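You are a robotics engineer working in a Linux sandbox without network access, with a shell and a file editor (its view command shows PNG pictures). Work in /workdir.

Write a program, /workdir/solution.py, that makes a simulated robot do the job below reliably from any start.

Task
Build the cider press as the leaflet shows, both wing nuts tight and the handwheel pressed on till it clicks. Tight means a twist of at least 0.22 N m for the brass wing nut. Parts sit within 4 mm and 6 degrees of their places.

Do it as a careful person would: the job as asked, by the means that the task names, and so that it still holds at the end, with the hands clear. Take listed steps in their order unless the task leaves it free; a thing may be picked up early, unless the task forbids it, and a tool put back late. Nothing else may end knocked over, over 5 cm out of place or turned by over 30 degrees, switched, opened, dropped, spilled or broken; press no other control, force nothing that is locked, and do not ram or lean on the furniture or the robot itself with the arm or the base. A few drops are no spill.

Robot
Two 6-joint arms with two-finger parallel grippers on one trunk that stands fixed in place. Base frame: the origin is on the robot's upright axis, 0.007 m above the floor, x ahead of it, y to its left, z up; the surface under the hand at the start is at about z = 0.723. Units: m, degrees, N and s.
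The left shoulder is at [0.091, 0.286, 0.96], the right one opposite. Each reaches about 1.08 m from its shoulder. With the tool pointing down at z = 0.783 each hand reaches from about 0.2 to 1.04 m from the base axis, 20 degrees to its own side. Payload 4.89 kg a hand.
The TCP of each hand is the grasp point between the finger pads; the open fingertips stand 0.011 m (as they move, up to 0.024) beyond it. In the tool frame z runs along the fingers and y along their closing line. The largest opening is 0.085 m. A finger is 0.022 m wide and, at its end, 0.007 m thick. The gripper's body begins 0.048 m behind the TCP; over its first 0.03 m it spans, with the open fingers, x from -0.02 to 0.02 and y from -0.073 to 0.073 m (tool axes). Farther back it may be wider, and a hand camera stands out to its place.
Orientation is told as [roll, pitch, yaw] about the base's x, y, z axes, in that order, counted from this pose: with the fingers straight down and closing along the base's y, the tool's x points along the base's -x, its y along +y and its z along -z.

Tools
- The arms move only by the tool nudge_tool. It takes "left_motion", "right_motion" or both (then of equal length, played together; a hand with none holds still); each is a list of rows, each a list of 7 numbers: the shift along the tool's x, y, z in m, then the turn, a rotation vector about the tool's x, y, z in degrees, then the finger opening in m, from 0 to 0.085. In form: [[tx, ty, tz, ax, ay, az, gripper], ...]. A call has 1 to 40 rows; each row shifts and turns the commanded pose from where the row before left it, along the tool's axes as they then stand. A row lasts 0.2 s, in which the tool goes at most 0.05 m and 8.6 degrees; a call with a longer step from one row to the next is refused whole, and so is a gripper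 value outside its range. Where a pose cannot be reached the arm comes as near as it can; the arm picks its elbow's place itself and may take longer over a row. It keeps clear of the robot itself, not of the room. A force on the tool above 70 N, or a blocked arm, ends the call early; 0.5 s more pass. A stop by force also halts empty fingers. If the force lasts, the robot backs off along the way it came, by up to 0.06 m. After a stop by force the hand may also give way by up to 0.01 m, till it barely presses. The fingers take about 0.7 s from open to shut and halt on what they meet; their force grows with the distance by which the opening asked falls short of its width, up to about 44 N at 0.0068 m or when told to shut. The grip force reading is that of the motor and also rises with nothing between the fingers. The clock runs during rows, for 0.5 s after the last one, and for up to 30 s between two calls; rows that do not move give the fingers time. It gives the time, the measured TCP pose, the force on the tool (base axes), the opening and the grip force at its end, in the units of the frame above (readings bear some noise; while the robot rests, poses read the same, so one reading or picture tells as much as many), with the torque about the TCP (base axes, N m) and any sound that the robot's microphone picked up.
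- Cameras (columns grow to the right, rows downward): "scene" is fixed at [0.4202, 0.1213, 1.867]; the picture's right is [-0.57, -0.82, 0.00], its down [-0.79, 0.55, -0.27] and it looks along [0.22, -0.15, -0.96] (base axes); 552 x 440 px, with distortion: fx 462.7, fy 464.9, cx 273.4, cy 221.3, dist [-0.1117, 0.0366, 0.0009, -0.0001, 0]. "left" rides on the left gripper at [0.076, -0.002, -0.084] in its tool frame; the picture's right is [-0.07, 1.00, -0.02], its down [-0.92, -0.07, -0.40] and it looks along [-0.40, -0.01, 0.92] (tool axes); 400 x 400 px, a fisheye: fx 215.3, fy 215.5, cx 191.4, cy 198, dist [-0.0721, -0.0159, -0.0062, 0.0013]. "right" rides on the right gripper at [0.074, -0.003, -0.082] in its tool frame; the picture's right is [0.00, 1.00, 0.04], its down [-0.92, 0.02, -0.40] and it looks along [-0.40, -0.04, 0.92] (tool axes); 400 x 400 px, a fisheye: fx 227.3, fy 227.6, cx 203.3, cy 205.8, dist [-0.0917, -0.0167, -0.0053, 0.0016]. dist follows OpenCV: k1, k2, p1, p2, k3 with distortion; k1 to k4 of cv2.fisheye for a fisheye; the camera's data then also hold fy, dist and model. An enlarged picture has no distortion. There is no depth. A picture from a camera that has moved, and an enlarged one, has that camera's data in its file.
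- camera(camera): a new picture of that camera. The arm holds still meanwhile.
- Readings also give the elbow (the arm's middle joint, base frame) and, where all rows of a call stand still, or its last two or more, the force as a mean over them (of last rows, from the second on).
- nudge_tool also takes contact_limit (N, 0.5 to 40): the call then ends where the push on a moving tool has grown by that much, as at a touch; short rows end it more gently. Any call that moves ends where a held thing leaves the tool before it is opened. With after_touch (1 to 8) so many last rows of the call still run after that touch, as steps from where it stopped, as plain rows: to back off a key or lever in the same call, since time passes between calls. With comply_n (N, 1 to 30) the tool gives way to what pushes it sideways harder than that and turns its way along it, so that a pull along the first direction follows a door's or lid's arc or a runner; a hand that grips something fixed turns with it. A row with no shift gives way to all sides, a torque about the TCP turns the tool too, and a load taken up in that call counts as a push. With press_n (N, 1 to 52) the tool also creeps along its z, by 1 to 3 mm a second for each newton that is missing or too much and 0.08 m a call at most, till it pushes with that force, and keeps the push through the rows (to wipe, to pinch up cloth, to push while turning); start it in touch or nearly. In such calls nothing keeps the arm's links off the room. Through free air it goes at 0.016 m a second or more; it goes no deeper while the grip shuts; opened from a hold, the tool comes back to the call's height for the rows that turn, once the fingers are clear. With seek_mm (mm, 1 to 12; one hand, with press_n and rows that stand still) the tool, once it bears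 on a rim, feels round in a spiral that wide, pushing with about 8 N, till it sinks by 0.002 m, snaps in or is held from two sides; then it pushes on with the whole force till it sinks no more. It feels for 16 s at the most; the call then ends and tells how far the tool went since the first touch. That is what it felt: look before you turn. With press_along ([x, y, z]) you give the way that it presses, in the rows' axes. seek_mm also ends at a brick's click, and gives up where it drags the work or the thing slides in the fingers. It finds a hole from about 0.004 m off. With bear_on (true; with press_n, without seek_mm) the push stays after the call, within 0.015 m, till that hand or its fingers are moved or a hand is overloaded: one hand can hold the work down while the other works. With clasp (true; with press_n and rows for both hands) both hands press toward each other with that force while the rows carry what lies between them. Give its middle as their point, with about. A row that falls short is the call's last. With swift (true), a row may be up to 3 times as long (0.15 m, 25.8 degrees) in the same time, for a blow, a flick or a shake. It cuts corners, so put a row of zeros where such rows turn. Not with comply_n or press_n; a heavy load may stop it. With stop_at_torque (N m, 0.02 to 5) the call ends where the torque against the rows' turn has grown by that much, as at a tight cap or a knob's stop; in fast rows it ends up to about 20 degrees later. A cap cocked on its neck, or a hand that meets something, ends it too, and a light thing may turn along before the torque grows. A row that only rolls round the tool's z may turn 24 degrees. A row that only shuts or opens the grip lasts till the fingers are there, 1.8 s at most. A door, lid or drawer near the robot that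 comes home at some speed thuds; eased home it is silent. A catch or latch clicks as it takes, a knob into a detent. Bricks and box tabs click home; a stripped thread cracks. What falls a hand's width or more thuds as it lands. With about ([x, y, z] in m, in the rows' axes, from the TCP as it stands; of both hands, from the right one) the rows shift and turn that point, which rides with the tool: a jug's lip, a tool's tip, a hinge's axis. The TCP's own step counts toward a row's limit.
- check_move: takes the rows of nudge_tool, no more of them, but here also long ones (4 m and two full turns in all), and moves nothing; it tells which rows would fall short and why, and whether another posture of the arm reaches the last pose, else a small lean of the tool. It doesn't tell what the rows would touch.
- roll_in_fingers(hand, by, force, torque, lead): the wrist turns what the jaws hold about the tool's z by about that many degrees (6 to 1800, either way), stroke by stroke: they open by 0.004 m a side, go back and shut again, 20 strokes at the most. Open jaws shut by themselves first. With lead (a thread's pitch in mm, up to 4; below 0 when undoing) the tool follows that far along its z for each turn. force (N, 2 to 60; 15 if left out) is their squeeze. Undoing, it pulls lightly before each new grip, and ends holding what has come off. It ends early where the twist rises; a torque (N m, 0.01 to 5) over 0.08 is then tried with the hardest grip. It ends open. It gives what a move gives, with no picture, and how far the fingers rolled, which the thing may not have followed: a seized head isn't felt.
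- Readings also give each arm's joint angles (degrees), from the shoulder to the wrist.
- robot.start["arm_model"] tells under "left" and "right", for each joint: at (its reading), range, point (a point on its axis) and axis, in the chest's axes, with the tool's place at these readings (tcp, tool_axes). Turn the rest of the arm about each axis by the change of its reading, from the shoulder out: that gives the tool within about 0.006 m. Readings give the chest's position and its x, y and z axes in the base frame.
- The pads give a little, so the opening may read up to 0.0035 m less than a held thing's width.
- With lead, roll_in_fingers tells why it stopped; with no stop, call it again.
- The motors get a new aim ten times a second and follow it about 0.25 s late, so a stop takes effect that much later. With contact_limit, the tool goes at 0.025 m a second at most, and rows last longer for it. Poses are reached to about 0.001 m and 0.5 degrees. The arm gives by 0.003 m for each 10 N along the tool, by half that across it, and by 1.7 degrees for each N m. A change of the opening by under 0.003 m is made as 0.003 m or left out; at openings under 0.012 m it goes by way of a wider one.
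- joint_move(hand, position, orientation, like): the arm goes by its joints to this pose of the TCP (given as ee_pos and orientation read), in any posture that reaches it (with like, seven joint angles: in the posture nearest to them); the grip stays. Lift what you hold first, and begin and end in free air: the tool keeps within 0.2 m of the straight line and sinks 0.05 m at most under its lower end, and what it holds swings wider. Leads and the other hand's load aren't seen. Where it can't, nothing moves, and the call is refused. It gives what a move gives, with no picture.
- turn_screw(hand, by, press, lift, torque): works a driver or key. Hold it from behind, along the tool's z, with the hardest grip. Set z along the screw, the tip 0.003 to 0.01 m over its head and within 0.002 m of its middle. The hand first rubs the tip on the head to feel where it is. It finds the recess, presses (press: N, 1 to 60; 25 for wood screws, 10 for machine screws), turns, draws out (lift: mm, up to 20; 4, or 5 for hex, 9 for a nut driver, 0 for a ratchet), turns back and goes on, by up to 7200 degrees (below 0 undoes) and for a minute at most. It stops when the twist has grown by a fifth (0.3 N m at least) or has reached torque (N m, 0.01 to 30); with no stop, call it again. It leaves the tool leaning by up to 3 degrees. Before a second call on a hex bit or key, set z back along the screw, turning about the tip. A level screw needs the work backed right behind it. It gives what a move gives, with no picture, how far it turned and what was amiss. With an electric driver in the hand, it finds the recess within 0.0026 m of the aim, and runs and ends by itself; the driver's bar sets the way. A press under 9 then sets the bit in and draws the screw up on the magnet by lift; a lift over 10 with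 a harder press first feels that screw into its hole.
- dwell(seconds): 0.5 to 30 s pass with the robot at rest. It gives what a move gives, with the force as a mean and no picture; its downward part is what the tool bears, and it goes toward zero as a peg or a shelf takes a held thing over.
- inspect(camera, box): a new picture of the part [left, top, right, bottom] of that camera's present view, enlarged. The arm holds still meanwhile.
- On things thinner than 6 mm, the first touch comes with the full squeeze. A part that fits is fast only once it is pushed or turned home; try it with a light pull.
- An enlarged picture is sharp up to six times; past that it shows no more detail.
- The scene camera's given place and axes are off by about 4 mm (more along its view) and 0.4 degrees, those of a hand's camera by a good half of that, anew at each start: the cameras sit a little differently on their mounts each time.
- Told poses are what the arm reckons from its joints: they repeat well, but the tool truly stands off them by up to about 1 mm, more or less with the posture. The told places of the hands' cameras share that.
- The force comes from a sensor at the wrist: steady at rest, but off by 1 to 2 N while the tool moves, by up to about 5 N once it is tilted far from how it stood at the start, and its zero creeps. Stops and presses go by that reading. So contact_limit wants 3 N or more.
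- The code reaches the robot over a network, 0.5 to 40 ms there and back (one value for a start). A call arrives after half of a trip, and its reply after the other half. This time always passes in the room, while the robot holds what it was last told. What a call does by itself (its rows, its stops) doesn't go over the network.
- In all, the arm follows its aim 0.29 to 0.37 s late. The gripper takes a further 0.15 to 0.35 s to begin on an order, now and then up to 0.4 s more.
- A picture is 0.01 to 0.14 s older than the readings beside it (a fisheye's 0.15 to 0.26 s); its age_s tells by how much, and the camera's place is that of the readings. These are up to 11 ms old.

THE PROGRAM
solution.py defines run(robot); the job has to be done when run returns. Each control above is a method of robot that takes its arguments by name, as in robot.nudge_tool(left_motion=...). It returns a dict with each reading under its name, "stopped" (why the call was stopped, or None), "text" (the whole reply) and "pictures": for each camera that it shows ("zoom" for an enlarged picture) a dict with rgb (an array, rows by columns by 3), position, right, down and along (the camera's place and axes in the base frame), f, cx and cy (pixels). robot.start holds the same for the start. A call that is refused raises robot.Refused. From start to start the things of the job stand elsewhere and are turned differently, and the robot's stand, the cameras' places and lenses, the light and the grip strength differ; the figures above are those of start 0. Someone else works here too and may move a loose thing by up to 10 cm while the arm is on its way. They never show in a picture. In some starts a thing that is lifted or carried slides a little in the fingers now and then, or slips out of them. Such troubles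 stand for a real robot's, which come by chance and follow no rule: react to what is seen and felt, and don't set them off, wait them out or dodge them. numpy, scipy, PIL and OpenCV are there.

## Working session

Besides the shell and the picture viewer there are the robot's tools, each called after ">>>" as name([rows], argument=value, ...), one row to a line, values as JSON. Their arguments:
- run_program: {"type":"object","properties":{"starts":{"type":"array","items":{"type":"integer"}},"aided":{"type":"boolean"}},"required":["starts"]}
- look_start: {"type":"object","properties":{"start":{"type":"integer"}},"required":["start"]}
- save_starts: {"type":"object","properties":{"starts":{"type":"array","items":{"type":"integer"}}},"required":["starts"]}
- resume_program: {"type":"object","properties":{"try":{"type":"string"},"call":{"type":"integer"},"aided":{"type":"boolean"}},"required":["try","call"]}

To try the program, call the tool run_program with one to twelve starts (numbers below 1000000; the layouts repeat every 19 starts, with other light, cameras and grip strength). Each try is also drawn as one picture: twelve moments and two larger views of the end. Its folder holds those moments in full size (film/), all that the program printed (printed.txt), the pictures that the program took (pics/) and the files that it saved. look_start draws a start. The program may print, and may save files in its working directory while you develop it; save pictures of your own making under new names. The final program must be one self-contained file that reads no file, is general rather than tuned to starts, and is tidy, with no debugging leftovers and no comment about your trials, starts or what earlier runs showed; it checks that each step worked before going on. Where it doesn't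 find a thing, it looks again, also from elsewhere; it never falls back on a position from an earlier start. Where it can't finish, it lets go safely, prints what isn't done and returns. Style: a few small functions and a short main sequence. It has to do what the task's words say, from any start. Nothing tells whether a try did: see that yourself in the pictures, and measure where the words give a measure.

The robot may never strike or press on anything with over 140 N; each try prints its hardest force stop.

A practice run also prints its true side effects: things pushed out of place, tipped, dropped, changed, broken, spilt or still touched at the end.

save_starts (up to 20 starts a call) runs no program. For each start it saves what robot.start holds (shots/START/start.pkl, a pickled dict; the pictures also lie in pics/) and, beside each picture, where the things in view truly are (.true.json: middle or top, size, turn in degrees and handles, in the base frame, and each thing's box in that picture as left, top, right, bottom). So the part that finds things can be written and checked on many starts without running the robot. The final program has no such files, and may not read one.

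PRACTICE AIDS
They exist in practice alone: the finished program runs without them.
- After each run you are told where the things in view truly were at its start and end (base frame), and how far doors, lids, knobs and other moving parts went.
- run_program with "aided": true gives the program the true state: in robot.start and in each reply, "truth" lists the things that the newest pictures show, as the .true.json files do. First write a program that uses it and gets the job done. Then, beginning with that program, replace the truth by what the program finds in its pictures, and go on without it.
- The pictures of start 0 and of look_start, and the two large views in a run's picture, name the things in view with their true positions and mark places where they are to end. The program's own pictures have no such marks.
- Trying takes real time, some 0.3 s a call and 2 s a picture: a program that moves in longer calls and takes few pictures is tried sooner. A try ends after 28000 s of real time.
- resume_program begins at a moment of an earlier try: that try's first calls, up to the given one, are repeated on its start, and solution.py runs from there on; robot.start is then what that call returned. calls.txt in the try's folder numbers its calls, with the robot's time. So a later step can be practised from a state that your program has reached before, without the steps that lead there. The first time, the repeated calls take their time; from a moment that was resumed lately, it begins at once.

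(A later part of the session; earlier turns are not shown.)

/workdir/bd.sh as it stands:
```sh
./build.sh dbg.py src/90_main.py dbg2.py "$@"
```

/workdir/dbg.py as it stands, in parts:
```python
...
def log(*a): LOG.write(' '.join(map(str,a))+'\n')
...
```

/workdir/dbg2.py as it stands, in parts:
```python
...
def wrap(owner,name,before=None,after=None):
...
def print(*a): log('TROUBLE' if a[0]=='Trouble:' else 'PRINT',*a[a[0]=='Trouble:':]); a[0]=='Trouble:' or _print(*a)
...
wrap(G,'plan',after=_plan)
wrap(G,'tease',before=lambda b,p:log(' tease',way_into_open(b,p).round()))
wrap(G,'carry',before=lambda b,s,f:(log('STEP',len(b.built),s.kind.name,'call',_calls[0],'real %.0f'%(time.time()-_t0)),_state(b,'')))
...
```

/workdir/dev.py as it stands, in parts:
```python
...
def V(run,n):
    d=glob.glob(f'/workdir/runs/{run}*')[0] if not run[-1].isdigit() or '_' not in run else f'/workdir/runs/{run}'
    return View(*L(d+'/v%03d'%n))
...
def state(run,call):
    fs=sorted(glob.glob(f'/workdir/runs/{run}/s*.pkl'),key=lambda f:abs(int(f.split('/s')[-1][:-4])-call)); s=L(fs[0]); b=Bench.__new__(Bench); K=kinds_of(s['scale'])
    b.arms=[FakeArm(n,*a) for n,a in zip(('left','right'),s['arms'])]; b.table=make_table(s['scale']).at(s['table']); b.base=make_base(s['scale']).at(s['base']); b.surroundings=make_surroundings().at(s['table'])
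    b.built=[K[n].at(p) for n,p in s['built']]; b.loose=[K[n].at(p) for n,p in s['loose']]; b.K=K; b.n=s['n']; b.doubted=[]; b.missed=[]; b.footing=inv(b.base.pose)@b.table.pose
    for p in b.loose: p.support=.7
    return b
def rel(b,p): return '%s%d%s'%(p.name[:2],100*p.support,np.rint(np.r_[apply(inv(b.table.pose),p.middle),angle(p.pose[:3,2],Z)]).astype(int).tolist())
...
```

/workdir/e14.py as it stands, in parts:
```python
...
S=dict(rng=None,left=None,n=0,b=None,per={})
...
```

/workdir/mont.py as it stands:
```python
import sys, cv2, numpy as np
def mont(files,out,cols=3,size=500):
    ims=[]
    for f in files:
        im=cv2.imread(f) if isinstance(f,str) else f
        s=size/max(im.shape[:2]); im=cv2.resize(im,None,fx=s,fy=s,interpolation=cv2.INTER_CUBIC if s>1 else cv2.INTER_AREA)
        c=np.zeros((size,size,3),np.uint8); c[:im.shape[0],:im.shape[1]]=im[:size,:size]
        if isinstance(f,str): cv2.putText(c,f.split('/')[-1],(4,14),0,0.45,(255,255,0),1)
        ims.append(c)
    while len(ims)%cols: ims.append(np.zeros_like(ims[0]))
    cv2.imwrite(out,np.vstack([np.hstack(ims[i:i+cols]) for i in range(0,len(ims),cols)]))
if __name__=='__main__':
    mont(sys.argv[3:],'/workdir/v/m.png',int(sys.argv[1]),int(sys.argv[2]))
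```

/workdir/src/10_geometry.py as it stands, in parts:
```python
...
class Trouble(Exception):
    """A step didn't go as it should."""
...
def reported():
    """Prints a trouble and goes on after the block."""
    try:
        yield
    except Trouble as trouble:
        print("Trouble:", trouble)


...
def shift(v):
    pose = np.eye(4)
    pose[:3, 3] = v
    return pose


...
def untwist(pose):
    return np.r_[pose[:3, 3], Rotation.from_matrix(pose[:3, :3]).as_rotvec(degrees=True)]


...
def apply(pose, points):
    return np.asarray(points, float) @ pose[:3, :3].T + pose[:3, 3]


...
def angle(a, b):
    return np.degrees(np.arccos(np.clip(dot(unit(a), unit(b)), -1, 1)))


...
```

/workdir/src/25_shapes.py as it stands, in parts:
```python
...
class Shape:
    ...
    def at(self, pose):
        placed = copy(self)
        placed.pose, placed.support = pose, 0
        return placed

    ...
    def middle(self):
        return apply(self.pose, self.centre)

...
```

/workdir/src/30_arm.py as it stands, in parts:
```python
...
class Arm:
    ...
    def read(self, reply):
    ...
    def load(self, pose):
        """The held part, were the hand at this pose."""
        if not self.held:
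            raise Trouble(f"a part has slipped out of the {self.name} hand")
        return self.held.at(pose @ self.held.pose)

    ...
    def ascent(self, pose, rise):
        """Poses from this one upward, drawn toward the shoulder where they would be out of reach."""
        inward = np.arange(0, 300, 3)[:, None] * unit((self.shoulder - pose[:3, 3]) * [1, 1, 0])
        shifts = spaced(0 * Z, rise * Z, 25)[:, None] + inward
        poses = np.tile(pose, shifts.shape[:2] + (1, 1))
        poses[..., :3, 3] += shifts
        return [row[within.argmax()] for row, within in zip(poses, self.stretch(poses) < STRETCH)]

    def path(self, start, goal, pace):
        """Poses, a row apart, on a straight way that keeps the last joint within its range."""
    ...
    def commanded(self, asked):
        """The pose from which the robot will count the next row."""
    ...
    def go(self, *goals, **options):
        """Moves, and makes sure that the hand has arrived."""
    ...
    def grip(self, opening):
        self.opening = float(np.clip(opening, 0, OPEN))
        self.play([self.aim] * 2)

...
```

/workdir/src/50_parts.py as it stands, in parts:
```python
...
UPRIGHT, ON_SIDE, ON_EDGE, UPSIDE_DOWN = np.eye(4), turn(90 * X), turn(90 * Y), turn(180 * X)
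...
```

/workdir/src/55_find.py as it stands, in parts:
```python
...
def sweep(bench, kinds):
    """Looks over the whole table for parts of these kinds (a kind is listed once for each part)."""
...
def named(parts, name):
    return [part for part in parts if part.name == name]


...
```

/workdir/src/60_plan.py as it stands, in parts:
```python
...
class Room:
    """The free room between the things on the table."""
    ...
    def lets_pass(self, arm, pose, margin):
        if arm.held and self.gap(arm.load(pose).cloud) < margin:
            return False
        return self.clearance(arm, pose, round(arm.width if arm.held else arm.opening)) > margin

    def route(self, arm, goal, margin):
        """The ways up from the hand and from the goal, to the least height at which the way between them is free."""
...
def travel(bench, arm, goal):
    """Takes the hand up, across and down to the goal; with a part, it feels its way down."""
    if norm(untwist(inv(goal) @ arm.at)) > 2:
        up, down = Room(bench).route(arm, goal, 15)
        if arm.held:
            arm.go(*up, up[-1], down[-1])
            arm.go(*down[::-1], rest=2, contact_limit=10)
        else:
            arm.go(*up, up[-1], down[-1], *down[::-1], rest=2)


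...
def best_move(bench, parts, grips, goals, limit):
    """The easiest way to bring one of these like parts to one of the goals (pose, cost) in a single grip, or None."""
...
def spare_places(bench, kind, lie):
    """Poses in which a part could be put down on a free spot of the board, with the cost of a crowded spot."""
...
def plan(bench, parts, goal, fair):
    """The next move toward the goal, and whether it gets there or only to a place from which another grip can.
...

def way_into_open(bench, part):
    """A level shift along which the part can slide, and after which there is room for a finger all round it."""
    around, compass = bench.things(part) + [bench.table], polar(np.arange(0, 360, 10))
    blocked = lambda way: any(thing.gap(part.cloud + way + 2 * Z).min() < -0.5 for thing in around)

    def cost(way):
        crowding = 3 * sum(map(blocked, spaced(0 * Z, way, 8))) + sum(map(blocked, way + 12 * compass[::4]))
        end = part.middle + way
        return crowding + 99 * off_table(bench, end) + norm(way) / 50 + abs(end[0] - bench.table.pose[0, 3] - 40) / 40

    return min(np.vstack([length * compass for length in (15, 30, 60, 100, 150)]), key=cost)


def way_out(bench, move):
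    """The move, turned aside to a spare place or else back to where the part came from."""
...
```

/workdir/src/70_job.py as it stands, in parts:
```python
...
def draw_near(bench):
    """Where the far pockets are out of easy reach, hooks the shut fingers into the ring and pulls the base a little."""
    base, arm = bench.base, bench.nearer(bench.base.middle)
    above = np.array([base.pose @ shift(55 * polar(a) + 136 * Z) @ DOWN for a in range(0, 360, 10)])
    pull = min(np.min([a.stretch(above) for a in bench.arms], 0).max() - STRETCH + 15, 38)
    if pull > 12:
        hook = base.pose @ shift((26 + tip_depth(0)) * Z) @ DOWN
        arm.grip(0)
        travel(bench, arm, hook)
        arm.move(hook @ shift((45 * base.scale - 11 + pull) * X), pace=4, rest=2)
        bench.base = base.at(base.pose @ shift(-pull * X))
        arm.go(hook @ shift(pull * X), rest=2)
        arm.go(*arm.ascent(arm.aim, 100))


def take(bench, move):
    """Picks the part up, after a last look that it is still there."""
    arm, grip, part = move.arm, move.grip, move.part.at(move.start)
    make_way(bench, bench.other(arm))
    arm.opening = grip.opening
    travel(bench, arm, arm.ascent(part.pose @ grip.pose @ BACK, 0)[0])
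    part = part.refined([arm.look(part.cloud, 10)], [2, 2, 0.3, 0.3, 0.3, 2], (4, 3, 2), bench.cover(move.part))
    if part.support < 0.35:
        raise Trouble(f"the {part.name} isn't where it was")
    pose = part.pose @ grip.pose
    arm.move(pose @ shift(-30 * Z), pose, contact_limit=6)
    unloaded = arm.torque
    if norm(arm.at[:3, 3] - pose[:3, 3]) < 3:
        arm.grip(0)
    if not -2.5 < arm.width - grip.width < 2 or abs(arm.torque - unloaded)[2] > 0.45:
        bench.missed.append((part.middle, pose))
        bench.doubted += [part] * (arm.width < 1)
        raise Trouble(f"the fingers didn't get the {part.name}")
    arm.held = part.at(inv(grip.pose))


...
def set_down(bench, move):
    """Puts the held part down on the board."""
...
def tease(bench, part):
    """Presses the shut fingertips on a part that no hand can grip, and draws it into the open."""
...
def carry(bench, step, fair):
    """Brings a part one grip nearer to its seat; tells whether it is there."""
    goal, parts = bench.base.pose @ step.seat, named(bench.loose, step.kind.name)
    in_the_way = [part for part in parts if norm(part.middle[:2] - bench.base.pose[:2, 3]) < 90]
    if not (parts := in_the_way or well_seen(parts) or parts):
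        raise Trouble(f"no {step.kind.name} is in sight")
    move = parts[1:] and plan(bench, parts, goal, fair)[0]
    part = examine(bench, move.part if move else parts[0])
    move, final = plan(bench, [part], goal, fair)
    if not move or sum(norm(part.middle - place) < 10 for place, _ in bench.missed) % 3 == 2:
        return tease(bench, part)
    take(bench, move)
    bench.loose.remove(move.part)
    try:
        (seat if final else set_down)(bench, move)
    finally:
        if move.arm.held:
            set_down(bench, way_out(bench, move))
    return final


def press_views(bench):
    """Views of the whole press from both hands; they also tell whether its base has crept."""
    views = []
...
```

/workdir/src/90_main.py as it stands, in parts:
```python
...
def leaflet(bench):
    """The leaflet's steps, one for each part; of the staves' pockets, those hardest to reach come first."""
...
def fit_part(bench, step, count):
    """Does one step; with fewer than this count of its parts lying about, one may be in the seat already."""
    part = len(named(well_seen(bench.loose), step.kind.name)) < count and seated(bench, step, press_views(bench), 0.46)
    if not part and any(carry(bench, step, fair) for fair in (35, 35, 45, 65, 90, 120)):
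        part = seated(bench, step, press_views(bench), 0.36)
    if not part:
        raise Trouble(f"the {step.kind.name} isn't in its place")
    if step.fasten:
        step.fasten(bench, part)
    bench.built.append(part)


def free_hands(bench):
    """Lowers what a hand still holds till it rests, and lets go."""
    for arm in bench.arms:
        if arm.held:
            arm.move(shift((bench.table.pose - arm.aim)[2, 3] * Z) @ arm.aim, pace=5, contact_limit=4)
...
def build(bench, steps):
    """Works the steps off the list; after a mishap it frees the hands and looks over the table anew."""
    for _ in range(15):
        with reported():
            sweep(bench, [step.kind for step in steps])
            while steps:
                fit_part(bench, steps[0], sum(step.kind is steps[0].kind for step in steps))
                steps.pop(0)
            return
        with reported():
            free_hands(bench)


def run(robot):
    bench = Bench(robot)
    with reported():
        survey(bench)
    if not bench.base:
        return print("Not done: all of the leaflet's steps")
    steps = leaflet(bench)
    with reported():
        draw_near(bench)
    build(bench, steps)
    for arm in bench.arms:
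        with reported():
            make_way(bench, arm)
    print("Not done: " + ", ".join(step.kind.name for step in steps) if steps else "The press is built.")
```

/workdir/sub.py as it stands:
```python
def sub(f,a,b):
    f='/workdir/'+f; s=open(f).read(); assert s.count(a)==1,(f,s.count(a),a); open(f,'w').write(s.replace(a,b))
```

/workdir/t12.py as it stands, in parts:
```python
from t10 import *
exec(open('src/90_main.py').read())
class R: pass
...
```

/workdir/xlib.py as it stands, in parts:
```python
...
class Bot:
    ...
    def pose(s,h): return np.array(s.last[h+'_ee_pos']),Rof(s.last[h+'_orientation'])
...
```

```bash
cd /workdir; cat > lg3.sh <<'E'
#!/bin/bash
# only the steps with troubles, drops, teases, detours, and the sweeps
grep -v "fit \|base sup\|  meas\|mv seat\|  seated\|^  File\|^    \|mv tighten\|mv twist\|mv press_home\|TEST left" /workdir/runs/$1/log.txt | grep -v "mv travel.*w [0-9.]*  $" | sed -e 's/#[0-9]* \[[^]]*\]//' -e 's/F \[.*Tz [^ ]*//' -e 's/spin [^ ]*//' -e 's/ real [0-9]*//' -e 's/\(exam [0-9]* sup [0-9.]*\) \[[^]]*\]/\1/' -e 's/\. / /g' -e 's/\.\]/]/g' -e "s/the fingers didn't get the.*/MISS/" -e 's/; the commanded.*//' -e 's/ mv / /' | tr -s ' ' | awk '/^STEP|^SWEEP/{printf "\n"} {printf "%s|", $0}' | grep "SWEEP\|TROUBLE\|DROP\|tease\|set_down" | cut -c1-${2:-250}
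E
chmod +x lg3.sh; grep -h "DROP\|^END" runs/031_*/log.txt | tr '\n' ';' | tr -s ' ' | sed 's/END[^;]*;/&\n/g'; ./lg3.sh 031_start118 | tail -28 | head -16
```

```text
DROP black foot hoop [ 44. 132. 228.];DROP oak stave [ 55. 287. 255.];DROP oak stave [ 6. 81. 262.];DROP handwheel [ 0. 0. 243.];END real 3285;
DROP black foot hoop [120. 452. 221.];DROP oak stave [ 59. 243. 163.];DROP oak stave [ 8. 100. 263.];DROP oak stave [ -5. -57. 216.];END real 4309;
DROP drain plate [101. 209. 155.];DROP oak stave [ 58. -188. 95.];DROP oak stave [ 14. 55. 264.];DROP oak stave [ 32. -199. 95.];DROP oak stave [-40. 40. 264.];DROP screw beam [ 35. 8. 214.];DROP wing nut [ -1. 111. 210.];END real 4156;
DROP drain plate [ 0. -0. 157.];DROP oak stave [ 50. -214. 243.];DROP oak stave [ 35. 202. 263.];DROP oak stave [ 27. -35. 203.];DROP oak stave [ 59. 251. 96.];DROP oak stave [ -31. -240. 95.];DROP oak stave [-40. 40. 263.];END real 5199;
STEP 13 oak stave call 673| exam 247 sup 0.87 tilt 98| plan none 1| tease [-13 -8 0]| tease l dz 26.9 w 0.0 touch | tease l dz 0.2 w 0.0 |
STEP 13 oak stave call 682| exam 249 sup 0.63 tilt 97| plan none 1| tease [13 7 0]| tease l dz 27.1 w 0.0 touch | tease l dz 0.5 w 0.0 touch |
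STEP 13 oak stave call 691| exam 251 sup 0.81 tilt 98| plan none 1| tease [-13 -8 0]| travel l dz 40.8 w 0.0 the force on the tool passed its limit at 72 N (t |TROUBLE the left hand was stopped in row 20 (left hand): the force on the tool passed its 
SWEEP 253 6 of 6 wi65[63, -177, 7, 92] wi72[-9, 391, 8, 90] oa73[5, -15, 43, 98]|
STEP 13 oak stave call 740| exam 273 sup 0.89 tilt 97| plan none 1| tease [-11 -10 0]| tease l dz 27.1 w 0.0 touch | tease l dz -0.0 w 0.0 |
STEP 13 oak stave call 750| exam 275 sup 0.62 tilt 97| plan none 1| tease [13 7 0]| tease l dz 27.9 w 0.0 touch | tease l dz -0.4 w 0.0 |
STEP 13 oak stave call 759| exam 277 sup 0.83 tilt 98| plan none 1| tease [-11 -10 0]| tease l dz 27.0 w 0.0 touch | tease l dz 0.1 w 0.0 |
STEP 13 oak stave call 768| exam 279 sup 0.53 tilt 98| plan none 1| tease [13 7 0]| tease l dz 17.1 w 0.0 touch | tease l dz 0.8 w 0.0 touch |
STEP 13 oak stave call 777| exam 281 sup 0.85 tilt 98| plan none 1| tease [-5 14 0]| tease l dz 30.7 w 0.0 touch | tease l dz 1.0 w 0.0 touch |
STEP 13 oak stave call 786| exam 283 sup 0.93 tilt 98| plan none 1| tease [-7 13 0]| travel l dz 39.9 w 0.0 the force on the tool passed its limit at 72 N (t |TROUBLE the left hand was stopped in row 18 (left hand): the force on the tool passed its l
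SWEEP 285 6 of 6 wi66[64, -177, 7, 92] wi71[-9, 391, 8, 91] oa81[6, -11, 42, 98]|
STEP 13 oak stave call 835| exam 305 sup 0.95 tilt 98| plan none 1| tease [-13 7 0]| travel l dz 40.9 w 0.0 the force on the tool passed its limit at 72 N (t |TROUBLE the left hand was stopped in row 19 (left hand): the force on the tool passed its l
SWEEP 307 6 of 6 wi64[64, -177, 7, 92] wi70[-9, 391, 8, 91] oa82[6, -11, 42, 98]|
STEP 13 oak stave call 885| exam 327 sup 0.87 tilt 98| plan none 1| tease [-13 7 0]| travel l dz 40.4 w 0.0 the force on the tool passed its limit at 71 N (t |TROUBLE the left hand was stopped in row 19 (left hand): the force on the tool passed its l
SWEEP 329 6 of 6 wi63[64, -177, 7, 91] oa74[6, -10, 42, 98] wi75[-9, 391, 8, 90]|
STEP 13 oak stave call 935| exam 349 sup 0.96 tilt 98| plan none 1| tease [-5 14 0]| travel l dz 40.0 w 0.0 the force on the tool passed its limit at 71 N (t |TROUBLE the left hand was stopped in row 17 (left hand): the force on the tool passed its l
```

```bash
cd /workdir && ./lg3.sh 031_start119 200 | awk '/DROP wing/{f=1} f' | head -9; echo; ./lg3.sh 031_start120 200 | awk '/DROP oak stave . 27/{f=1} f' | head -14; python - <<'E'
from dev import *
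ims=[np.asarray(V('031_start118',n).lens['rgb'])[:,:,::-1].copy() for n in (247,283)]
import glob
for r in ('031_start119','031_start120'):
    fs=sorted(glob.glob(f'runs/{r}/film/*')); print(fs[-3:]); ims.append(cv2.imread(fs[-1]))
mont(ims,'v/m.png',2,520)
E
```

```text
STEP 16 wing nut call 1110| exam 417 sup 0.88 tilt 1| plan left c10 w4/16 tilt 1/0 from [-60 381 0 1 0 24] FINAL| take l dz 0.1 w 4.0 |DROP wing nut [ -1 111 210]| travel l dz -1.1 w 0.0 EST left the 
SWEEP 420 3 of 3 wi72[200, -264, 7, 89] wi76[47, 201, 10, 0]|
STEP 16 wing nut call 1164| exam 440 sup 0.92 tilt 0| plan left c9 w4/16 tilt 0/0 from [ 48 200 -0 -0 0 -73] FINAL| take l dz 0.4 w 4.0 | travel l dz -118.4 w 0.0 the held thing left the tool|TROUBLE 
SWEEP 443 3 of 3 wi76[200, -264, 6, 89] wi75[47, 200, 10, 1]|
STEP 16 wing nut call 1217| exam 463 sup 0.90 tilt 0| plan left c9 w4/16 tilt 0/0 from [ 47 200 0 -0 0 -73] FINAL| take l dz 0.0 w 4.0 | travel l dz -1.1 w 0.0 the held thing left the tool|TROUBLE the
SWEEP 466 3 of 3 wi72[200, -264, 7, 89] wi72[34, 174, 11, 0]|
STEP 16 wing nut call 1270| exam 486 sup 0.64 tilt 2| plan left c18 w41/53 tilt 2/0 from [ 34 173 -0 -0 1 -23] [ 65 330 0 0 0 45]| take l dz 0.9 w 40.8 | set_down l dz 3.9 w 40.3 touch |
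STEP 17 wing nut call 1373| exam 497 sup 0.91 tilt 90| plan right c16 w11/23 tilt 20/0 from [ 197 -254 7 91 3 34] [ 75 -237 9 76 -58 -58]| take r dz 0.5 w 11.5 | set_down r dz 2.6 w 11.5 touch |
STEP 17 wing nut call 1388| exam 500 sup 0.87 tilt 91| plan left c30 w10/22 tilt 21/53 from [ 77 -239 7 -46 -86 65] [ 66 244 3 -4 -29 163]| take l dz -0.2 w 10.4 | set_down l dz 1.3 w 10.4 touch |

STEP 8 oak stave call 404| exam 159 sup 0.86 tilt 0| plan right c9 w10/22 tilt 0/0 from [ 62 -256 -1 0 0 -89] FINAL| take r dz -0.3 w 9.7 |DROP oak stave [ 27 -35 203]| travel r dz -0.7 w 0.0 EST left
SWEEP 162 11 of 11 wi64[-42, 438, -5, 90] wi77[179, -203, 7, 94]|
STEP 10 oak stave call 506| exam 196 sup 0.87 tilt 0| plan left c8 w10/22 tilt 0/0 from [-95 252 -0 0 0 -81] FINAL| take l dz -0.1 w 9.7 |DROP oak stave [ 59 251 96]| leave_edge l dz -0.1 w 0.0 EST le
SWEEP 199 9 of 9 wi65[-42, 438, -5, 90] oa69[78, 262, 3, 89] wi75[179, -203, 6, 94]|
STEP 11 oak stave call 582| exam 226 sup 0.88 tilt 0| plan right c7 w10/22 tilt 0/0 from [ -88 -239 -1 -0 0 90] FINAL| take r dz -0.1 w 9.7 |DROP oak stave [ -31 -240 95]| leave_edge r dz -0.4 w 0.0 E
SWEEP 229 8 of 8 wi64[-42, 439, -5, 90] oa67[78, 262, 4, 90] oa55[-47, -303, 49, 0] wi76[179, -203, 7, 95]|
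STEP 12 oak stave call 659| exam 256 sup 0.88 tilt 0| plan right c8 w10/22 tilt 0/0 from [ -47 -303 -1 0 0 -92] FINAL| take r dz 0.1 w 9.7 |DROP oak stave [-40 40 263]| travel r dz -0.2 w 0.0 EST left
SWEEP 259 7 of 7 wi66[-42, 438, -5, 90] wi73[179, -204, 6, 94] oa59[-9, -45, 51, 6] oa75[-21, 4, 38, 87]|
STEP 12 oak stave call 715| exam 279 sup 0.45 tilt 10| plan right c127 w10/22 tilt 5/5 from [ 7 -46 5 2 -10 -12] [ 65 -240 0 0 0 15]|TROUBLE the oak stave isn't where it was|
SWEEP 282 7 of 7 wi65[-42, 439, -5, 90] oa67[78, 262, 4, 90] oa69[-20, 4, 38, 86] wi74[179, -203, 7, 94]|
STEP 12 oak stave call 765| exam 302 sup 0.65 tilt 81| plan none 1| tease [15 0 0]| tease r dz 34.2 w 0.0 touch | tease r dz 0.9 w 0.0 touch |
STEP 12 oak stave call 774| exam 304 sup 0.64 tilt 98| plan none 1| tease [15 0 0]| tease r dz 25.6 w 0.0 touch | tease r dz 1.9 w 0.0 touch |
STEP 12 oak stave call 783| exam 306 sup 0.59 tilt 102| plan none 1| tease [15 0 0]| travel r dz 41.9 w 0.0 the force on the tool passed its limit at 75 N (t |TROUBLE the right hand was stopped in row
SWEEP 308 7 of 7 oa52[-14, -280, 20, 88] oa64[78, 262, 4, 89] wi67[-42, 439, -5, 90] wi75[179, -203, 7, 94]|
['runs/031_start119/film/09_2482s.png', 'runs/031_start119/film/10_3223s.png', 'runs/031_start119/film/11_3525s.png']
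['runs/031_start120/film/09_2624s.png', 'runs/031_start120/film/10_3437s.png', 'runs/031_start120/film/11_3680s.png']
```

View /workdir/v/m.png

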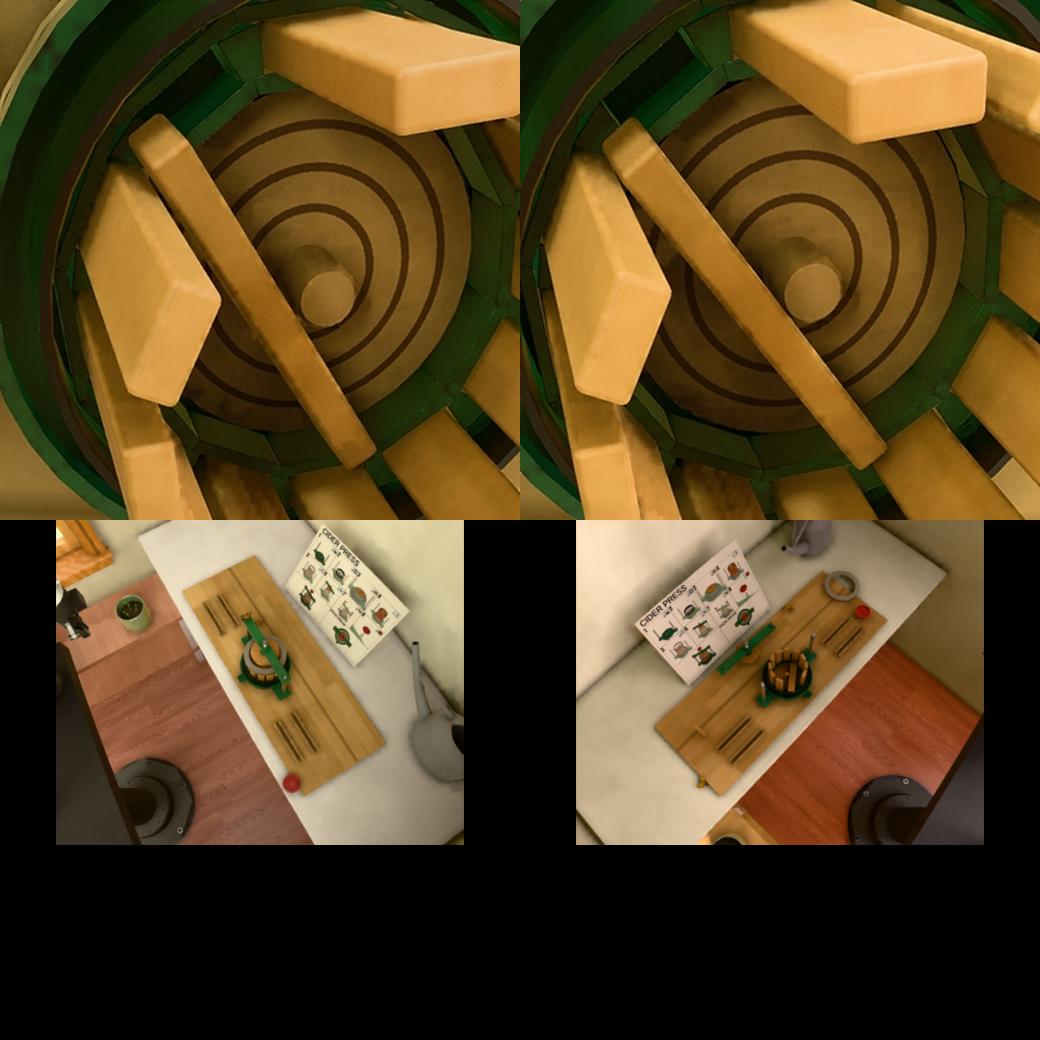

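```bash
cd /workdir && tail -n 45 runs/031_start119/log.txt | cut -c1-190 | awk '!s[$0]++' | tail -16; grep -c SWEEP runs/031_start119/log.txt
```

```text
  mv set_down r #1386 [844.4 -87.1 776. ] dz 2.6 F [ 0.6  0.5 -1. ] Tz 0.03 w 11.5 touch 
STEP 17 wing nut call 1388 real 4071
  exam 500 sup 0.87 [ 1.5 -1.8 -2.1] tilt 91
 plan left c30 w10/22 tilt 21/53 spin -15/-19 from [  77. -239.    7.  -46.  -86.   65.] [ 66. 244.   3.  -4. -29. 163.]
  fit take 502 sup 0.91 [0.7 0.6 0. ]
  mv take l #1397 [823.4 -81.4 772.5] dz -0.2 F [-0.4  0.8 -0.2] Tz 0.0 w 10.4  
  mv travel l #1399 [799. 407. 791.] dz 0.3 F [ 0.2 -0.8 -2.8] Tz 0.0 w 10.4  
  mv set_down l #1400 [798.4 407.5 773. ] dz 1.3 F [ 0.4 -1.  -1.2] Tz -0.02 w 10.4 touch 
STEP 17 wing nut call 1402 real 4130
  exam 503 sup 0.91 [-0.5  2.9 -3. ] tilt 0
 plan left c11 w4/16 tilt 0/0 spin 14/68 from [ 66. 246.   0.  -0.   0.  -9.] FINAL
  fit take 505 sup 0.86 [0.1 0.  0.1]
  mv take l #1410 [816.3 397.  777.9] dz -0.0 F [-0.3  0.3 -1.3] Tz 0.02 w 0.0  
TROUBLE the fingers didn't get the wing nut
PRINT Not done: wing nut, handwheel
END real 4156
15
```

```bash
cd /workdir && export OMP_NUM_THREADS=1 && python - <<'E'
from sub import sub
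sub('src/60_plan.py','''    """Takes the hand up, across and down to the goal; with a part, it feels its way down."""
    if norm(untwist(inv(goal) @ arm.at)) > 2:
        up, down = Room(bench).route(arm, goal, 15)
        if arm.held:
''','''    """Takes the hand up, across and down to the goal; with a part or in a tight place, it feels its way down."""
    if norm(untwist(inv(goal) @ arm.at)) > 2:
        room = Room(bench)
        up, down = room.route(arm, goal, 15)
        if arm.held or not room.lets_pass(arm, goal, 10):
''')
sub('src/70_job.py','''    if not move or sum(norm(part.middle - place) < 10 for place, _ in bench.missed) % 3 == 2:
        return tease(bench, part)
    take(bench, move)
    bench.loose.remove(move.part)
    try:
        (seat if final else set_down)(bench, move)
    finally:
        if move.arm.held:
            set_down(bench, way_out(bench, move))
    return final
''','''    if not move or sum(norm(part.middle - place) < 10 for place, _ in bench.missed) % 3 == 2:
        bench.missed.append((part.middle, part.pose))
        move, final = opening_up(bench, part), False
    if not move:
        return tease(bench, part)
    take(bench, move)
    (bench.loose if move.part is part else bench.built).remove(move.part)
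    try:
        (seat if final else set_down)(bench, move)
    finally:
        if move.arm.held:
            set_down(bench, way_out(bench, move))
    return final
''')
sub('src/70_job.py','''    bench.missed.append((part.middle, pose))
    arm.grip(0)''','''    arm.grip(0)''')
sub('src/60_plan.py','''def way_into_open(''','''def opening_up(bench, part):
    """For a part that has fallen into the open basket, the move that takes the nearest stave out again; else None."""
    staves = sorted(named(bench.built, "oak stave"), key=lambda stave: norm(stave.middle - part.middle))
    if norm(part.middle[:2] - bench.base.pose[:2, 3]) < 60 and not named(bench.built, "steel top hoop"):
        for stave in staves:
            if move := best_move(bench, [stave], stave.grips, spare_places(bench, stave, UPRIGHT), 60):
                return move


def way_into_open(''')
sub('src/90_main.py','''    if step.fasten:
        step.fasten(bench, part)
    bench.built.append(part)
''','''    if step.fasten:
        step.fasten(bench, part)
    part.step = step
    bench.built.append(part)


def not_done(bench, steps):
    return [step for step in steps if not any(part.step is step for part in bench.built)]
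''')
sub('src/90_main.py','''    """Works the steps off the list; after a mishap it frees the hands and looks over the table anew."""
    for _ in range(15):
        with reported():
            sweep(bench, [step.kind for step in steps])
            while steps:
                fit_part(bench, steps[0], sum(step.kind is steps[0].kind for step in steps))
                steps.pop(0)
            return
''','''    """Works through the steps; after a mishap it frees the hands and looks over the table anew."""
    for _ in range(30):
        with reported():
            sweep(bench, [step.kind for step in not_done(bench, steps)])
            while left := not_done(bench, steps):
                fit_part(bench, left[0], sum(step.kind is left[0].kind for step in left))
            return
''')
sub('src/90_main.py','''    print("Not done: " + ", ".join(step.kind.name for step in steps) if steps else "The press is built.")''','''    left = [step.kind.name for step in not_done(bench, steps)]
    print("Not done: " + ", ".join(left) if left else "The press is built.")''')
sub('dbg2.py','''wrap(G,'tease',''','''wrap(G,'opening_up',after=lambda m,b,p:m and log(' opening',m.arm.name,'c%.0f'%m.cost,(inv(b.base.pose)@m.start)[:2,3].round(),(inv(b.table.pose)@m.goal)[:2,3].round()))
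wrap(G,'tease',''')
E
cat > t44.py <<'E'
from dev import *
import time
exec(open('src/90_main.py').read())
for run,call in (('031_start118',682),('031_start120',774)):
    b=state(run,call); part=min(named(b.loose,'oak stave'),key=lambda p:norm(p.middle[:2]-b.base.pose[:2,3]))
    goal=b.base.pose@leaflet(b)[len(b.built)].seat; print(rel(b,part))
    for fair in (35,35,45,65,90,120,35,35,45):
        t=time.time(); m,final=plan(b,[part],goal,fair)
        if m:
            print(' move',m.arm.name,round(m.cost),m.grip.width,'tilt',angle((m.start@m.grip.pose)[:3,2],-Z).round(),final,round(time.time()-t)); break
        m=opening_up(b,part); print(' out',m.arm.name,round(m.cost),m.grip.width,rel(b,m.part),rel(b,m.part.at(m.goal)),round(time.time()-t))
        b.built.remove(m.part); b.loose.append(m.part.at(m.goal))
E
python t44.py
```

```text
oa70[-6, -24, 43, 98]
 out left 10 10 oa0[-13, -54, 69, 0] oa0[-60, 375, 50, 0] 42
 out right 9 10 oa0[16, -54, 69, 0] oa0[130, -270, 50, 0] 40
 out left 8 10 oa0[-52, -15, 69, 0] oa0[65, 330, 50, 0] 35
 out right 9 10 oa0[41, -39, 69, 0] oa0[-60, -375, 50, 0] 35
 out left 8 10 oa0[-53, 15, 69, 0] oa0[65, 240, 50, 0] 37
 move right 25 10 tilt 9.0 False 19
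oa70[-11, 7, 32, 81]
 out left 8 10 oa0[-52, -14, 69, 0] oa0[-60, 375, 51, 0] 51
 out right 9 10 oa0[-13, 54, 69, 0] oa0[65, -240, 51, 0] 49
 move left 54 10 tilt 38.0 False 12
```

```bash
cd /workdir && ./lg3.sh 031_start117 170 | grep -v "^STEP.*DROP" | cut -c1-190; echo; ./lg3.sh 031_start119 200 | grep -v "^STEP.*DROP" | head -19 | sed 's/wi[0-9]*\[[^]]*\] *//g'
```

```text
SWEEP 13 19 of 19 wi54[-112, 381, 11, 89] wi68[-119, -199, 6, 107] bl57[126, 380, 13, 1] oa58[-26, 308, 48, 0]|
SWEEP 36 19 of 19 wi57[-112, 381, 9, 89] oa55[-26, 308, 47, 0] oa56[-27, -301, 49, 0] wi71[-118, -199, 6, 107] oa59[-25, -197, 50, 1]|
SWEEP 143 7 of 7 wi56[-112, 381, 10, 88] oa62[15, 297, 15, 103] wi67[-119, -199, 6, 106] oa67[-100, 352, 5, 90]|
STEP 12 oak stave call 457| exam 163 sup 0.79 tilt 103| plan left c26 w21/33 tilt 37/40 from [ 62 308 4 67 -49 -68] [ 65 240 0 0 0 -15]| take l dz 1.0 w 32.8 touch | take
STEP 13 oak stave call 493| exam 173 sup 0.84 tilt 91| plan left c28 w21/33 tilt 49/40 from [-56 376 4 81 -45 -49] [ 65 240 0 0 0 -15]| take l dz 0.4 w 21.2 | set_down l 
SWEEP 179 6 of 6 wi54[-112, 381, 11, 88] oa65[128, 225, 3, 92] wi68[-119, -199, 6, 106]|
STEP 13 oak stave call 560| exam 199 sup 0.85 tilt 90| plan left c25 w21/33 tilt 2/0 from [177 219 3 -71 -64 62] [113 343 5 -62 -80 80]| take l dz 0.1 w 21.2 | set_down l
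STEP 13 oak stave call 574| exam 202 sup 0.85 tilt 90| plan left c38 w21/33 tilt 30/60 from [114 343 4 -60 -81 79] [-60 375 0 0 0 45]| take l dz -0.1 w 20.8 | set_down l 
STEP 16 wing nut call 660| exam 228 sup 0.75 tilt 92| plan left c21 w10/22 tilt 36/37 from [-102 379 9 -89 -49 75] [ 68 327 3 -19 -8 45]| take l dz 0.2 w 10.4 | set_down 
STEP 17 wing nut call 757| exam 239 sup 0.86 tilt 106| plan left c26 w10/22 tilt 61/31 from [-114 -208 9 -82 -68 -13] [ 66 243 3 -4 -29 163]| take l dz 0.5 w 10.4 | set_d
SWEEP 253 1 of 1 ha59[215, -106, 7, 167]|
STEP 18 handwheel call 914| exam 273 sup 0.65 tilt 162| plan right c41 w55/67 tilt 35/60 from [ 218 -106 20 42 -157 -6] [ -49 -372 21 9 -70 13]| take r dz 0.1 w 54.8 | se
STEP 18 handwheel call 927|TROUBLE the handwheel isn't where it was|
SWEEP 278 1 of 1 |

SWEEP 13 19 of 19 |
STEP 0 black foot hoop call 66| exam 33 sup 0.86 tilt 0| plan left c11 w3/15 tilt 0/0 from [ 136 398 -1 -0 0 -165] FINAL| take l dz 0.0 w 4.0 | travel l dz -35.4 w 0.0 the held thing left the tool|TRO
SWEEP 36 19 of 19 |
SWEEP 66 18 of 18 |
STEP 2 oak stave call 217| exam 93 sup 0.84 tilt 0| plan left c8 w10/22 tilt 0/0 from [ -8 198 -0 0 0 -89] FINAL| take l dz 0.1 w 9.6 | travel l dz -0.6 w 0.0 the held thing left the tool|TROUBLE the 
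SWEEP 96 17 of 17 oa58[54, 158, 52, 0]|
STEP 3 oak stave call 293| exam 123 sup 0.88 tilt 0| plan left c9 w10/22 tilt 0/0 from [ -8 -259 -1 -0 -0 -90] FINAL| take l dz -0.1 w 9.6 | travel l dz 0.1 w 0.0 the held thing left the tool|TROUBLE 
SWEEP 126 16 of 16 |
SWEEP 149 16 of 16 |
SWEEP 179 15 of 15 |
SWEEP 216 13 of 13 oa59[23, 91, 67, 0] oa80[7, -212, 15, 105]|
SWEEP 253 11 of 11 oa66[69, 96, 13, 101] oa73[7, -212, 15, 104] |
STEP 12 oak stave call 780| exam 301 sup 0.83 tilt 105| plan right c18 w21/33 tilt 40/35 from [ 57 -203 2 63 -50 -69] [ -60 -375 0 0 0 -75]| take r dz 0.1 w 21.1 | set_down r dz 2.6 w 21.1 touch |
STEP 13 oak stave call 816| exam 311 sup 0.82 tilt 101| plan left c101 w21/33 tilt 11/0 from [ 22 111 23 86 62 52] [ 16 253 5 76 58 58]| take l dz 0.0 w 21.6 | set_down l dz 3.7 w 21.6 touch |
STEP 13 oak stave call 830| exam 314 sup 0.91 tilt 90| plan left c49 w21/33 tilt 30/60 from [114 228 3 64 -79 -82] [ 65 330 0 0 0 -15]| take l dz 0.1 w 21.6 | set_down l dz 5.5 w 21.6 touch |
SWEEP 334 4 of 4 |
STEP 16 wing nut call 977| exam 365 sup 0.81 tilt 90| plan left c24 w10/22 tilt 16/61 from [-48 402 8 -84 -57 79] [ 64 334 3 -4 29 -163]| take l dz -0.1 w 10.4 | travel l dz -1.4 w 0.0 the held thing 
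SWEEP 368 3 of 3 |
STEP 16 wing nut call 1030| exam 388 sup 0.87 tilt 124| plan left c20 w11/23 tilt 34/0 from [-12 374 14 107 -73 -40] [ 75 237 9 62 -80 -80]| take l dz 0.1 w 11.5 | set_down l dz 5.0 w 11.5 touch |
```

```bash
cd /workdir && cat > e15.py <<'E'
# with e14: also drops late staves into the basket
RATE={'oak stave':0,'wing nut':.3,'black foot hoop':0.3,'drain plate':0.3,'steel top hoop':.9,'screw beam':.7}; MOST=9
def _le(r,bench,arm):
    k=len(bench.built)
    if k in (11,13) and not S['per'].get(k):
        S['per'][k]=1; p=apply(bench.base.pose,np.r_[S['rng'].uniform(-30,10),S['rng'].uniform(-30,30),255])
        up,down=Room(bench).route(arm,arm.ascent(shift(p-arm.load(arm.aim).middle)@arm.aim,0)[0],15)
        arm.go(*up); S['left']=max(len(arm.path(arm.aim,down[0],45))-3,0); travel(bench,arm,down[0]); arm.grip(30); raise Trouble('TEST left')
wrap(G,'leave_edge',after=_le)
E
./bd.sh e14.py e15.py
```

```text
(no output)
```

>>> run_program(starts=[121,122,123,124], aided=true)

```text
start 121: the program ran to its end; ended at 2446 s after 971 calls; force stops 0; side effects: none; picture: runs/032_start121/film.png
truly, at the start (base frame, m): drain plate middle [0.975, 0.256, 0.764], turned -168.0 degrees; black foot hoop middle [1.002, 0.409, 0.767], turned -110.0 degrees; steel top hoop middle [0.941, -0.298, 0.759], turned -64.0 degrees; screw beam middle [1.014, 0.03, 0.794], turned -77.0 degrees; oak stave middle [0.81, 0.269, 0.8], turned 86.0 degrees; oak stave middle [0.815, 0.316, 0.8], turned 81.0 degrees; oak stave middle [0.804, 0.364, 0.8], turned 85.0 degrees; oak stave middle [0.858, 0.226, 0.8], turned 70.0 degrees; oak stave middle [0.871, 0.311, 0.8], turned -94.0 degrees; oak stave middle [0.87, 0.395, 0.8], turned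 82.0 degrees; oak stave middle [0.756, -0.102, 0.8], turned 83.0 degrees; oak stave middle [0.766, -0.178, 0.8], turned 84.0 degrees; oak stave middle [0.741, -0.232, 0.8], turned 73.0 degrees; oak stave middle [0.825, -0.149, 0.8], turned 85.0 degrees; oak stave middle [0.822, -0.183, 0.8], turned 84.0 degrees; oak stave middle [0.79, -0.236, 0.8], turned 97.0 degrees
truly, at the end (base frame, m): drain plate middle [0.825, 0.068, 0.781], turned -142.0 degrees; black foot hoop middle [0.824, 0.067, 0.785], turned -129.0 degrees; steel top hoop middle [0.825, 0.067, 0.862], turned -63.0 degrees; screw beam middle [0.824, 0.068, 0.919], turned -96.0 degrees; oak stave middle [0.875, 0.047, 0.818], turned -111.0 degrees; oak stave middle [0.816, 0.121, 0.818], turned 9.0 degrees; oak stave middle [0.79, 0.109, 0.818], turned 39.0 degrees; oak stave middle [0.844, 0.118, 0.818], turned -21.0 degrees; oak stave middle [0.867, 0.101, 0.818], turned -51.0 degrees; oak stave middle [0.878, 0.076, 0.818], turned 99.0 degrees; oak stave middle [0.782, 0.033, 0.818], turned 129.0 degrees; oak stave middle [0.805, 0.016, 0.818], turned 159.0 degrees; oak stave middle [0.771, 0.059, 0.818], turned -81.0 degrees; oak stave middle [0.858, 0.025, 0.818], turned 39.0 degrees; oak stave middle [0.833, 0.014, 0.818], turned 9.0 degrees; oak stave middle [0.774, 0.087, 0.818], turned -111.0 degrees
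The press is built.

start 122: the program ran to its end; ended at 4211 s after 1473 calls; force stops 0; side effects: none; picture: runs/032_start122/film.png
truly, at the start (base frame, m): drain plate middle [0.911, 0.287, 0.761], turned -95.0 degrees; black foot hoop middle [1.01, 0.451, 0.761], turned -95.0 degrees; steel top hoop middle [0.886, -0.13, 0.756], turned -66.0 degrees; screw beam middle [0.964, 0.062, 0.792], turned 86.0 degrees; oak stave middle [0.739, 0.282, 0.798], turned 91.0 degrees; oak stave middle [0.738, 0.34, 0.798], turned 91.0 degrees; oak stave middle [0.738, 0.397, 0.798], turned -89.0 degrees; oak stave middle [0.796, 0.283, 0.798], turned 91.0 degrees; oak stave middle [0.775, 0.338, 0.798], turned -110.0 degrees; oak stave middle [0.794, 0.425, 0.798], turned 79.0 degrees; oak stave middle [0.744, -0.085, 0.798], turned 88.0 degrees; oak stave middle [0.745, -0.167, 0.798], turned 91.0 degrees; oak stave middle [0.746, -0.224, 0.798], turned 91.0 degrees; oak stave middle [0.801, -0.109, 0.798], turned 91.0 degrees; oak stave middle [0.785, -0.166, 0.798], turned 84.0 degrees; oak stave middle [0.785, -0.208, 0.798], turned 85.0 degrees
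truly, at the end (base frame, m): drain plate middle [0.808, 0.087, 0.779], turned -109.0 degrees; black foot hoop middle [0.808, 0.087, 0.782], turned -118.0 degrees; steel top hoop middle [0.808, 0.087, 0.861], turned -83.0 degrees; screw beam middle [0.809, 0.086, 0.919], turned 91.0 degrees; oak stave middle [0.793, 0.14, 0.816], turned -164.0 degrees; oak stave middle [0.755, 0.072, 0.816], turned 106.0 degrees; oak stave middle [0.77, 0.048, 0.816], turned 136.0 degrees; oak stave middle [0.847, 0.127, 0.816], turned -44.0 degrees; oak stave middle [0.822, 0.141, 0.816], turned 166.0 degrees; oak stave middle [0.862, 0.102, 0.816], turned 106.0 degrees; oak stave middle [0.848, 0.049, 0.816], turned 46.0 degrees; oak stave middle [0.795, 0.033, 0.816], turned 166.0 degrees; oak stave middle [0.755, 0.101, 0.816], turned 76.0 degrees; oak stave middle [0.862, 0.074, 0.816], turned 76.0 degrees; oak stave middle [0.769, 0.126, 0.816], turned 46.0 degrees; oak stave middle [0.823, 0.034, 0.816], turned 16.0 degrees
The press is built.

start 123: the program ran to its end; ended at 3236 s after 1414 calls; force stops 0; side effects: none; picture: runs/032_start123/film.png
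truly, at the start (base frame, m): drain plate middle [0.863, 0.278, 0.753], turned 119.0 degrees; black foot hoop middle [0.935, 0.454, 0.757], turned -21.0 degrees; steel top hoop middle [0.872, -0.335, 0.749], turned -41.0 degrees; screw beam middle [0.927, 0.058, 0.786], turned -109.0 degrees; oak stave middle [0.728, 0.286, 0.792], turned 84.0 degrees; oak stave middle [0.733, 0.33, 0.792], turned 84.0 degrees; oak stave middle [0.756, 0.393, 0.792], turned 85.0 degrees; oak stave middle [0.758, 0.274, 0.792], turned 72.0 degrees; oak stave middle [0.793, 0.338, 0.792], turned 84.0 degrees; oak stave middle [0.815, 0.393, 0.792], turned 85.0 degrees; oak stave middle [0.688, -0.115, 0.792], turned -92.0 degrees; oak stave middle [0.682, -0.174, 0.792], turned 84.0 degrees; oak stave middle [0.676, -0.232, 0.792], turned -93.0 degrees; oak stave middle [0.731, -0.109, 0.792], turned 82.0 degrees; oak stave middle [0.741, -0.18, 0.792], turned 81.0 degrees; oak stave middle [0.707, -0.242, 0.792], turned -81.0 degrees
truly, at the end (base frame, m): drain plate middle [0.866, 0.276, 0.753], turned 117.0 degrees; black foot hoop middle [0.874, 0.29, 0.757], turned -53.0 degrees; steel top hoop middle [0.872, -0.335, 0.749], turned -41.0 degrees; screw beam middle [0.927, 0.058, 0.786], turned -109.0 degrees; oak stave middle [0.728, 0.286, 0.792], turned 84.0 degrees; oak stave middle [0.733, 0.33, 0.792], turned 84.0 degrees; oak stave middle [0.756, 0.393, 0.792], turned 85.0 degrees; oak stave middle [0.758, 0.274, 0.792], turned 72.0 degrees; oak stave middle [0.793, 0.338, 0.792], turned 84.0 degrees; oak stave middle [0.815, 0.393, 0.792], turned 85.0 degrees; oak stave middle [0.688, -0.115, 0.792], turned -92.0 degrees; oak stave middle [0.682, -0.174, 0.792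], turned 84.0 degrees; oak stave middle [0.676, -0.232, 0.792], turned -93.0 degrees; oak stave middle [0.731, -0.109, 0.792], turned 82.0 degrees; oak stave middle [0.741, -0.18, 0.792], turned 81.0 degrees; oak stave middle [0.707, -0.242, 0.792], turned -81.0 degrees
Not done: black foot hoop, drain plate, oak stave, oak stave, oak stave, oak stave, oak stave, oak stave, oak stave, oak stave, oak stave, oak stave, oak stave, oak stave, steel top hoop, screw beam, wing nut, wing nut, handwheel

start 124: the program ran to its end; ended at 4856 s after 1861 calls; force stops 0; side effects: none; picture: runs/032_start124/film.png
truly, at the start (base frame, m): drain plate middle [0.897, 0.167, 0.764], turned 54.0 degrees; black foot hoop middle [0.905, 0.365, 0.764], turned 79.0 degrees; steel top hoop middle [0.724, -0.497, 0.756], turned -134.0 degrees; screw beam middle [0.915, -0.052, 0.795], turned 64.0 degrees; oak stave middle [0.724, 0.138, 0.801], turned 84.0 degrees; oak stave middle [0.715, 0.219, 0.801], turned 81.0 degrees; oak stave middle [0.735, 0.251, 0.801], turned 81.0 degrees; oak stave middle [0.757, 0.134, 0.801], turned 75.0 degrees; oak stave middle [0.786, 0.189, 0.801], turned 84.0 degrees; oak stave middle [0.772, 0.249, 0.801], turned 95.0 degrees; oak stave middle [0.685, -0.247, 0.801], turned 87.0 degrees; oak stave middle [0.679, -0.303, 0.801], turned 84.0 degrees; oak stave middle [0.656, -0.355, 0.801], turned 87.0 degrees; oak stave middle [0.741, -0.253, 0.801], turned 84.0 degrees; oak stave middle [0.753, -0.304, 0.801], turned 81.0 degrees; oak stave middle [0.729, -0.385, 0.801], turned -91.0 degrees
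truly, at the end (base frame, m): drain plate middle [0.776, -0.061, 0.782], turned 36.0 degrees; black foot hoop middle [0.776, -0.061, 0.785], turned 30.0 degrees; steel top hoop middle [0.776, -0.06, 0.863], turned -100.0 degrees; screw beam middle [0.777, -0.06, 0.92], turned 85.0 degrees; oak stave middle [0.734, -0.096, 0.818], turned -50.0 degrees; oak stave middle [0.767, -0.007, 0.818], turned -170.0 degrees; oak stave middle [0.757, -0.113, 0.818], turned -20.0 degrees; oak stave middle [0.795, -0.009, 0.818], turned -20.0 degrees; oak stave middle [0.83, -0.051, 0.818], turned -80.0 degrees; oak stave middle [0.818, -0.026, 0.818], turned 130.0 degrees; oak stave middle [0.722, -0.07, 0.818], turned -80.0 degrees; oak stave middle [0.741, -0.019, 0.818], turned 40.0 degrees; oak stave middle [0.725, -0.042, 0.818], turned 70.0 degrees; oak stave middle [0.811, -0.103, 0.818], turned 40.0 degrees; oak stave middle [0.827, -0.08, 0.818], turned -110.0 degrees; oak stave middle [0.785, -0.114, 0.818], turned 10.0 degrees
The press is built.
```

```bash
cd /workdir; cp -r src bak/src032; grep -h "DROP\|^END\| opening" runs/032_*/log.txt | tr '\n' ';' | tr -s ' ' | sed 's/END[^;]*;/&\n/g' | cut -c1-700; for s in 121 122 123 124; do echo $s sweeps $(grep -c SWEEP runs/032_start$s/log.txt); done; ./lg3.sh 032_start123 200 | head -6; grep -h "^TROUBLE" runs/032_start12[124]/log.txt | cut -c1-70 | sort | uniq -c
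```

```text
DROP oak stave [-25. -48. 255.];DROP oak stave [ 6. 113. 255.];DROP steel top hoop [ 62. -155. 218.];DROP screw beam [171. -12. 207.];END real 3230;
DROP oak stave [ 20. 68. 254.];DROP oak stave [-12. -95. 254.];DROP steel top hoop [ 37. -109. 221.];DROP wing nut [ 0. 110. 209.];DROP handwheel [ 55. -449. 46.];END real 5450;
DROP black foot hoop [ 47. 163. 230.];END real 4101;
DROP oak stave [ 27. -111. 254.];DROP oak stave [ 12. -18. 254.];DROP steel top hoop [ 52. -399. 213.];DROP wing nut [ 57. -372. 56.];END real 6400;
121 sweeps 5
122 sweeps 12
123 sweeps 30
124 sweeps 22
SWEEP 13 19 of 19 wi71[-115, 352, 8, 89] wi74[-111, -317, 8, 91]|
STEP 0 black foot hoop call 66| exam 33 sup 0.82 tilt 0| plan left c10 w3/15 tilt 0/0 from [ 123 390 -2 -0 0 -174] FINAL| take l dz 0.3 w 3.2 |DROP black foot hoop [ 47 163 230]| travel l dz 0.4 w 0.0
SWEEP 36 18 of 19 wi68[-114, -315, 7, 92] oa57[-67, -319, 50, 0] wi60[-127, 334, -1, 1]|
STEP 0 black foot hoop call 124|TROUBLE no black foot hoop is in sight|
SWEEP 58 18 of 19 wi69[-114, -315, 7, 90] wi62[-127, 334, -2, 1]|
STEP 0 black foot hoop call 170|TROUBLE no black foot hoop is in sight|
     10 TROUBLE the fingers didn't get the oak stave
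      5 TROUBLE the left hand was TEST left the tool
      1 TROUBLE the left hand was stopped in row 11 (left hand): the held thin
      2 TROUBLE the oak stave isn't in its place
      7 TROUBLE the oak stave isn't where it was
      8 TROUBLE the right hand was TEST left the tool
      1 TROUBLE the right hand was stopped in row 11 (right hand): the held th
      2 TROUBLE the right hand was stopped in row 6 (right hand): the held thi
```

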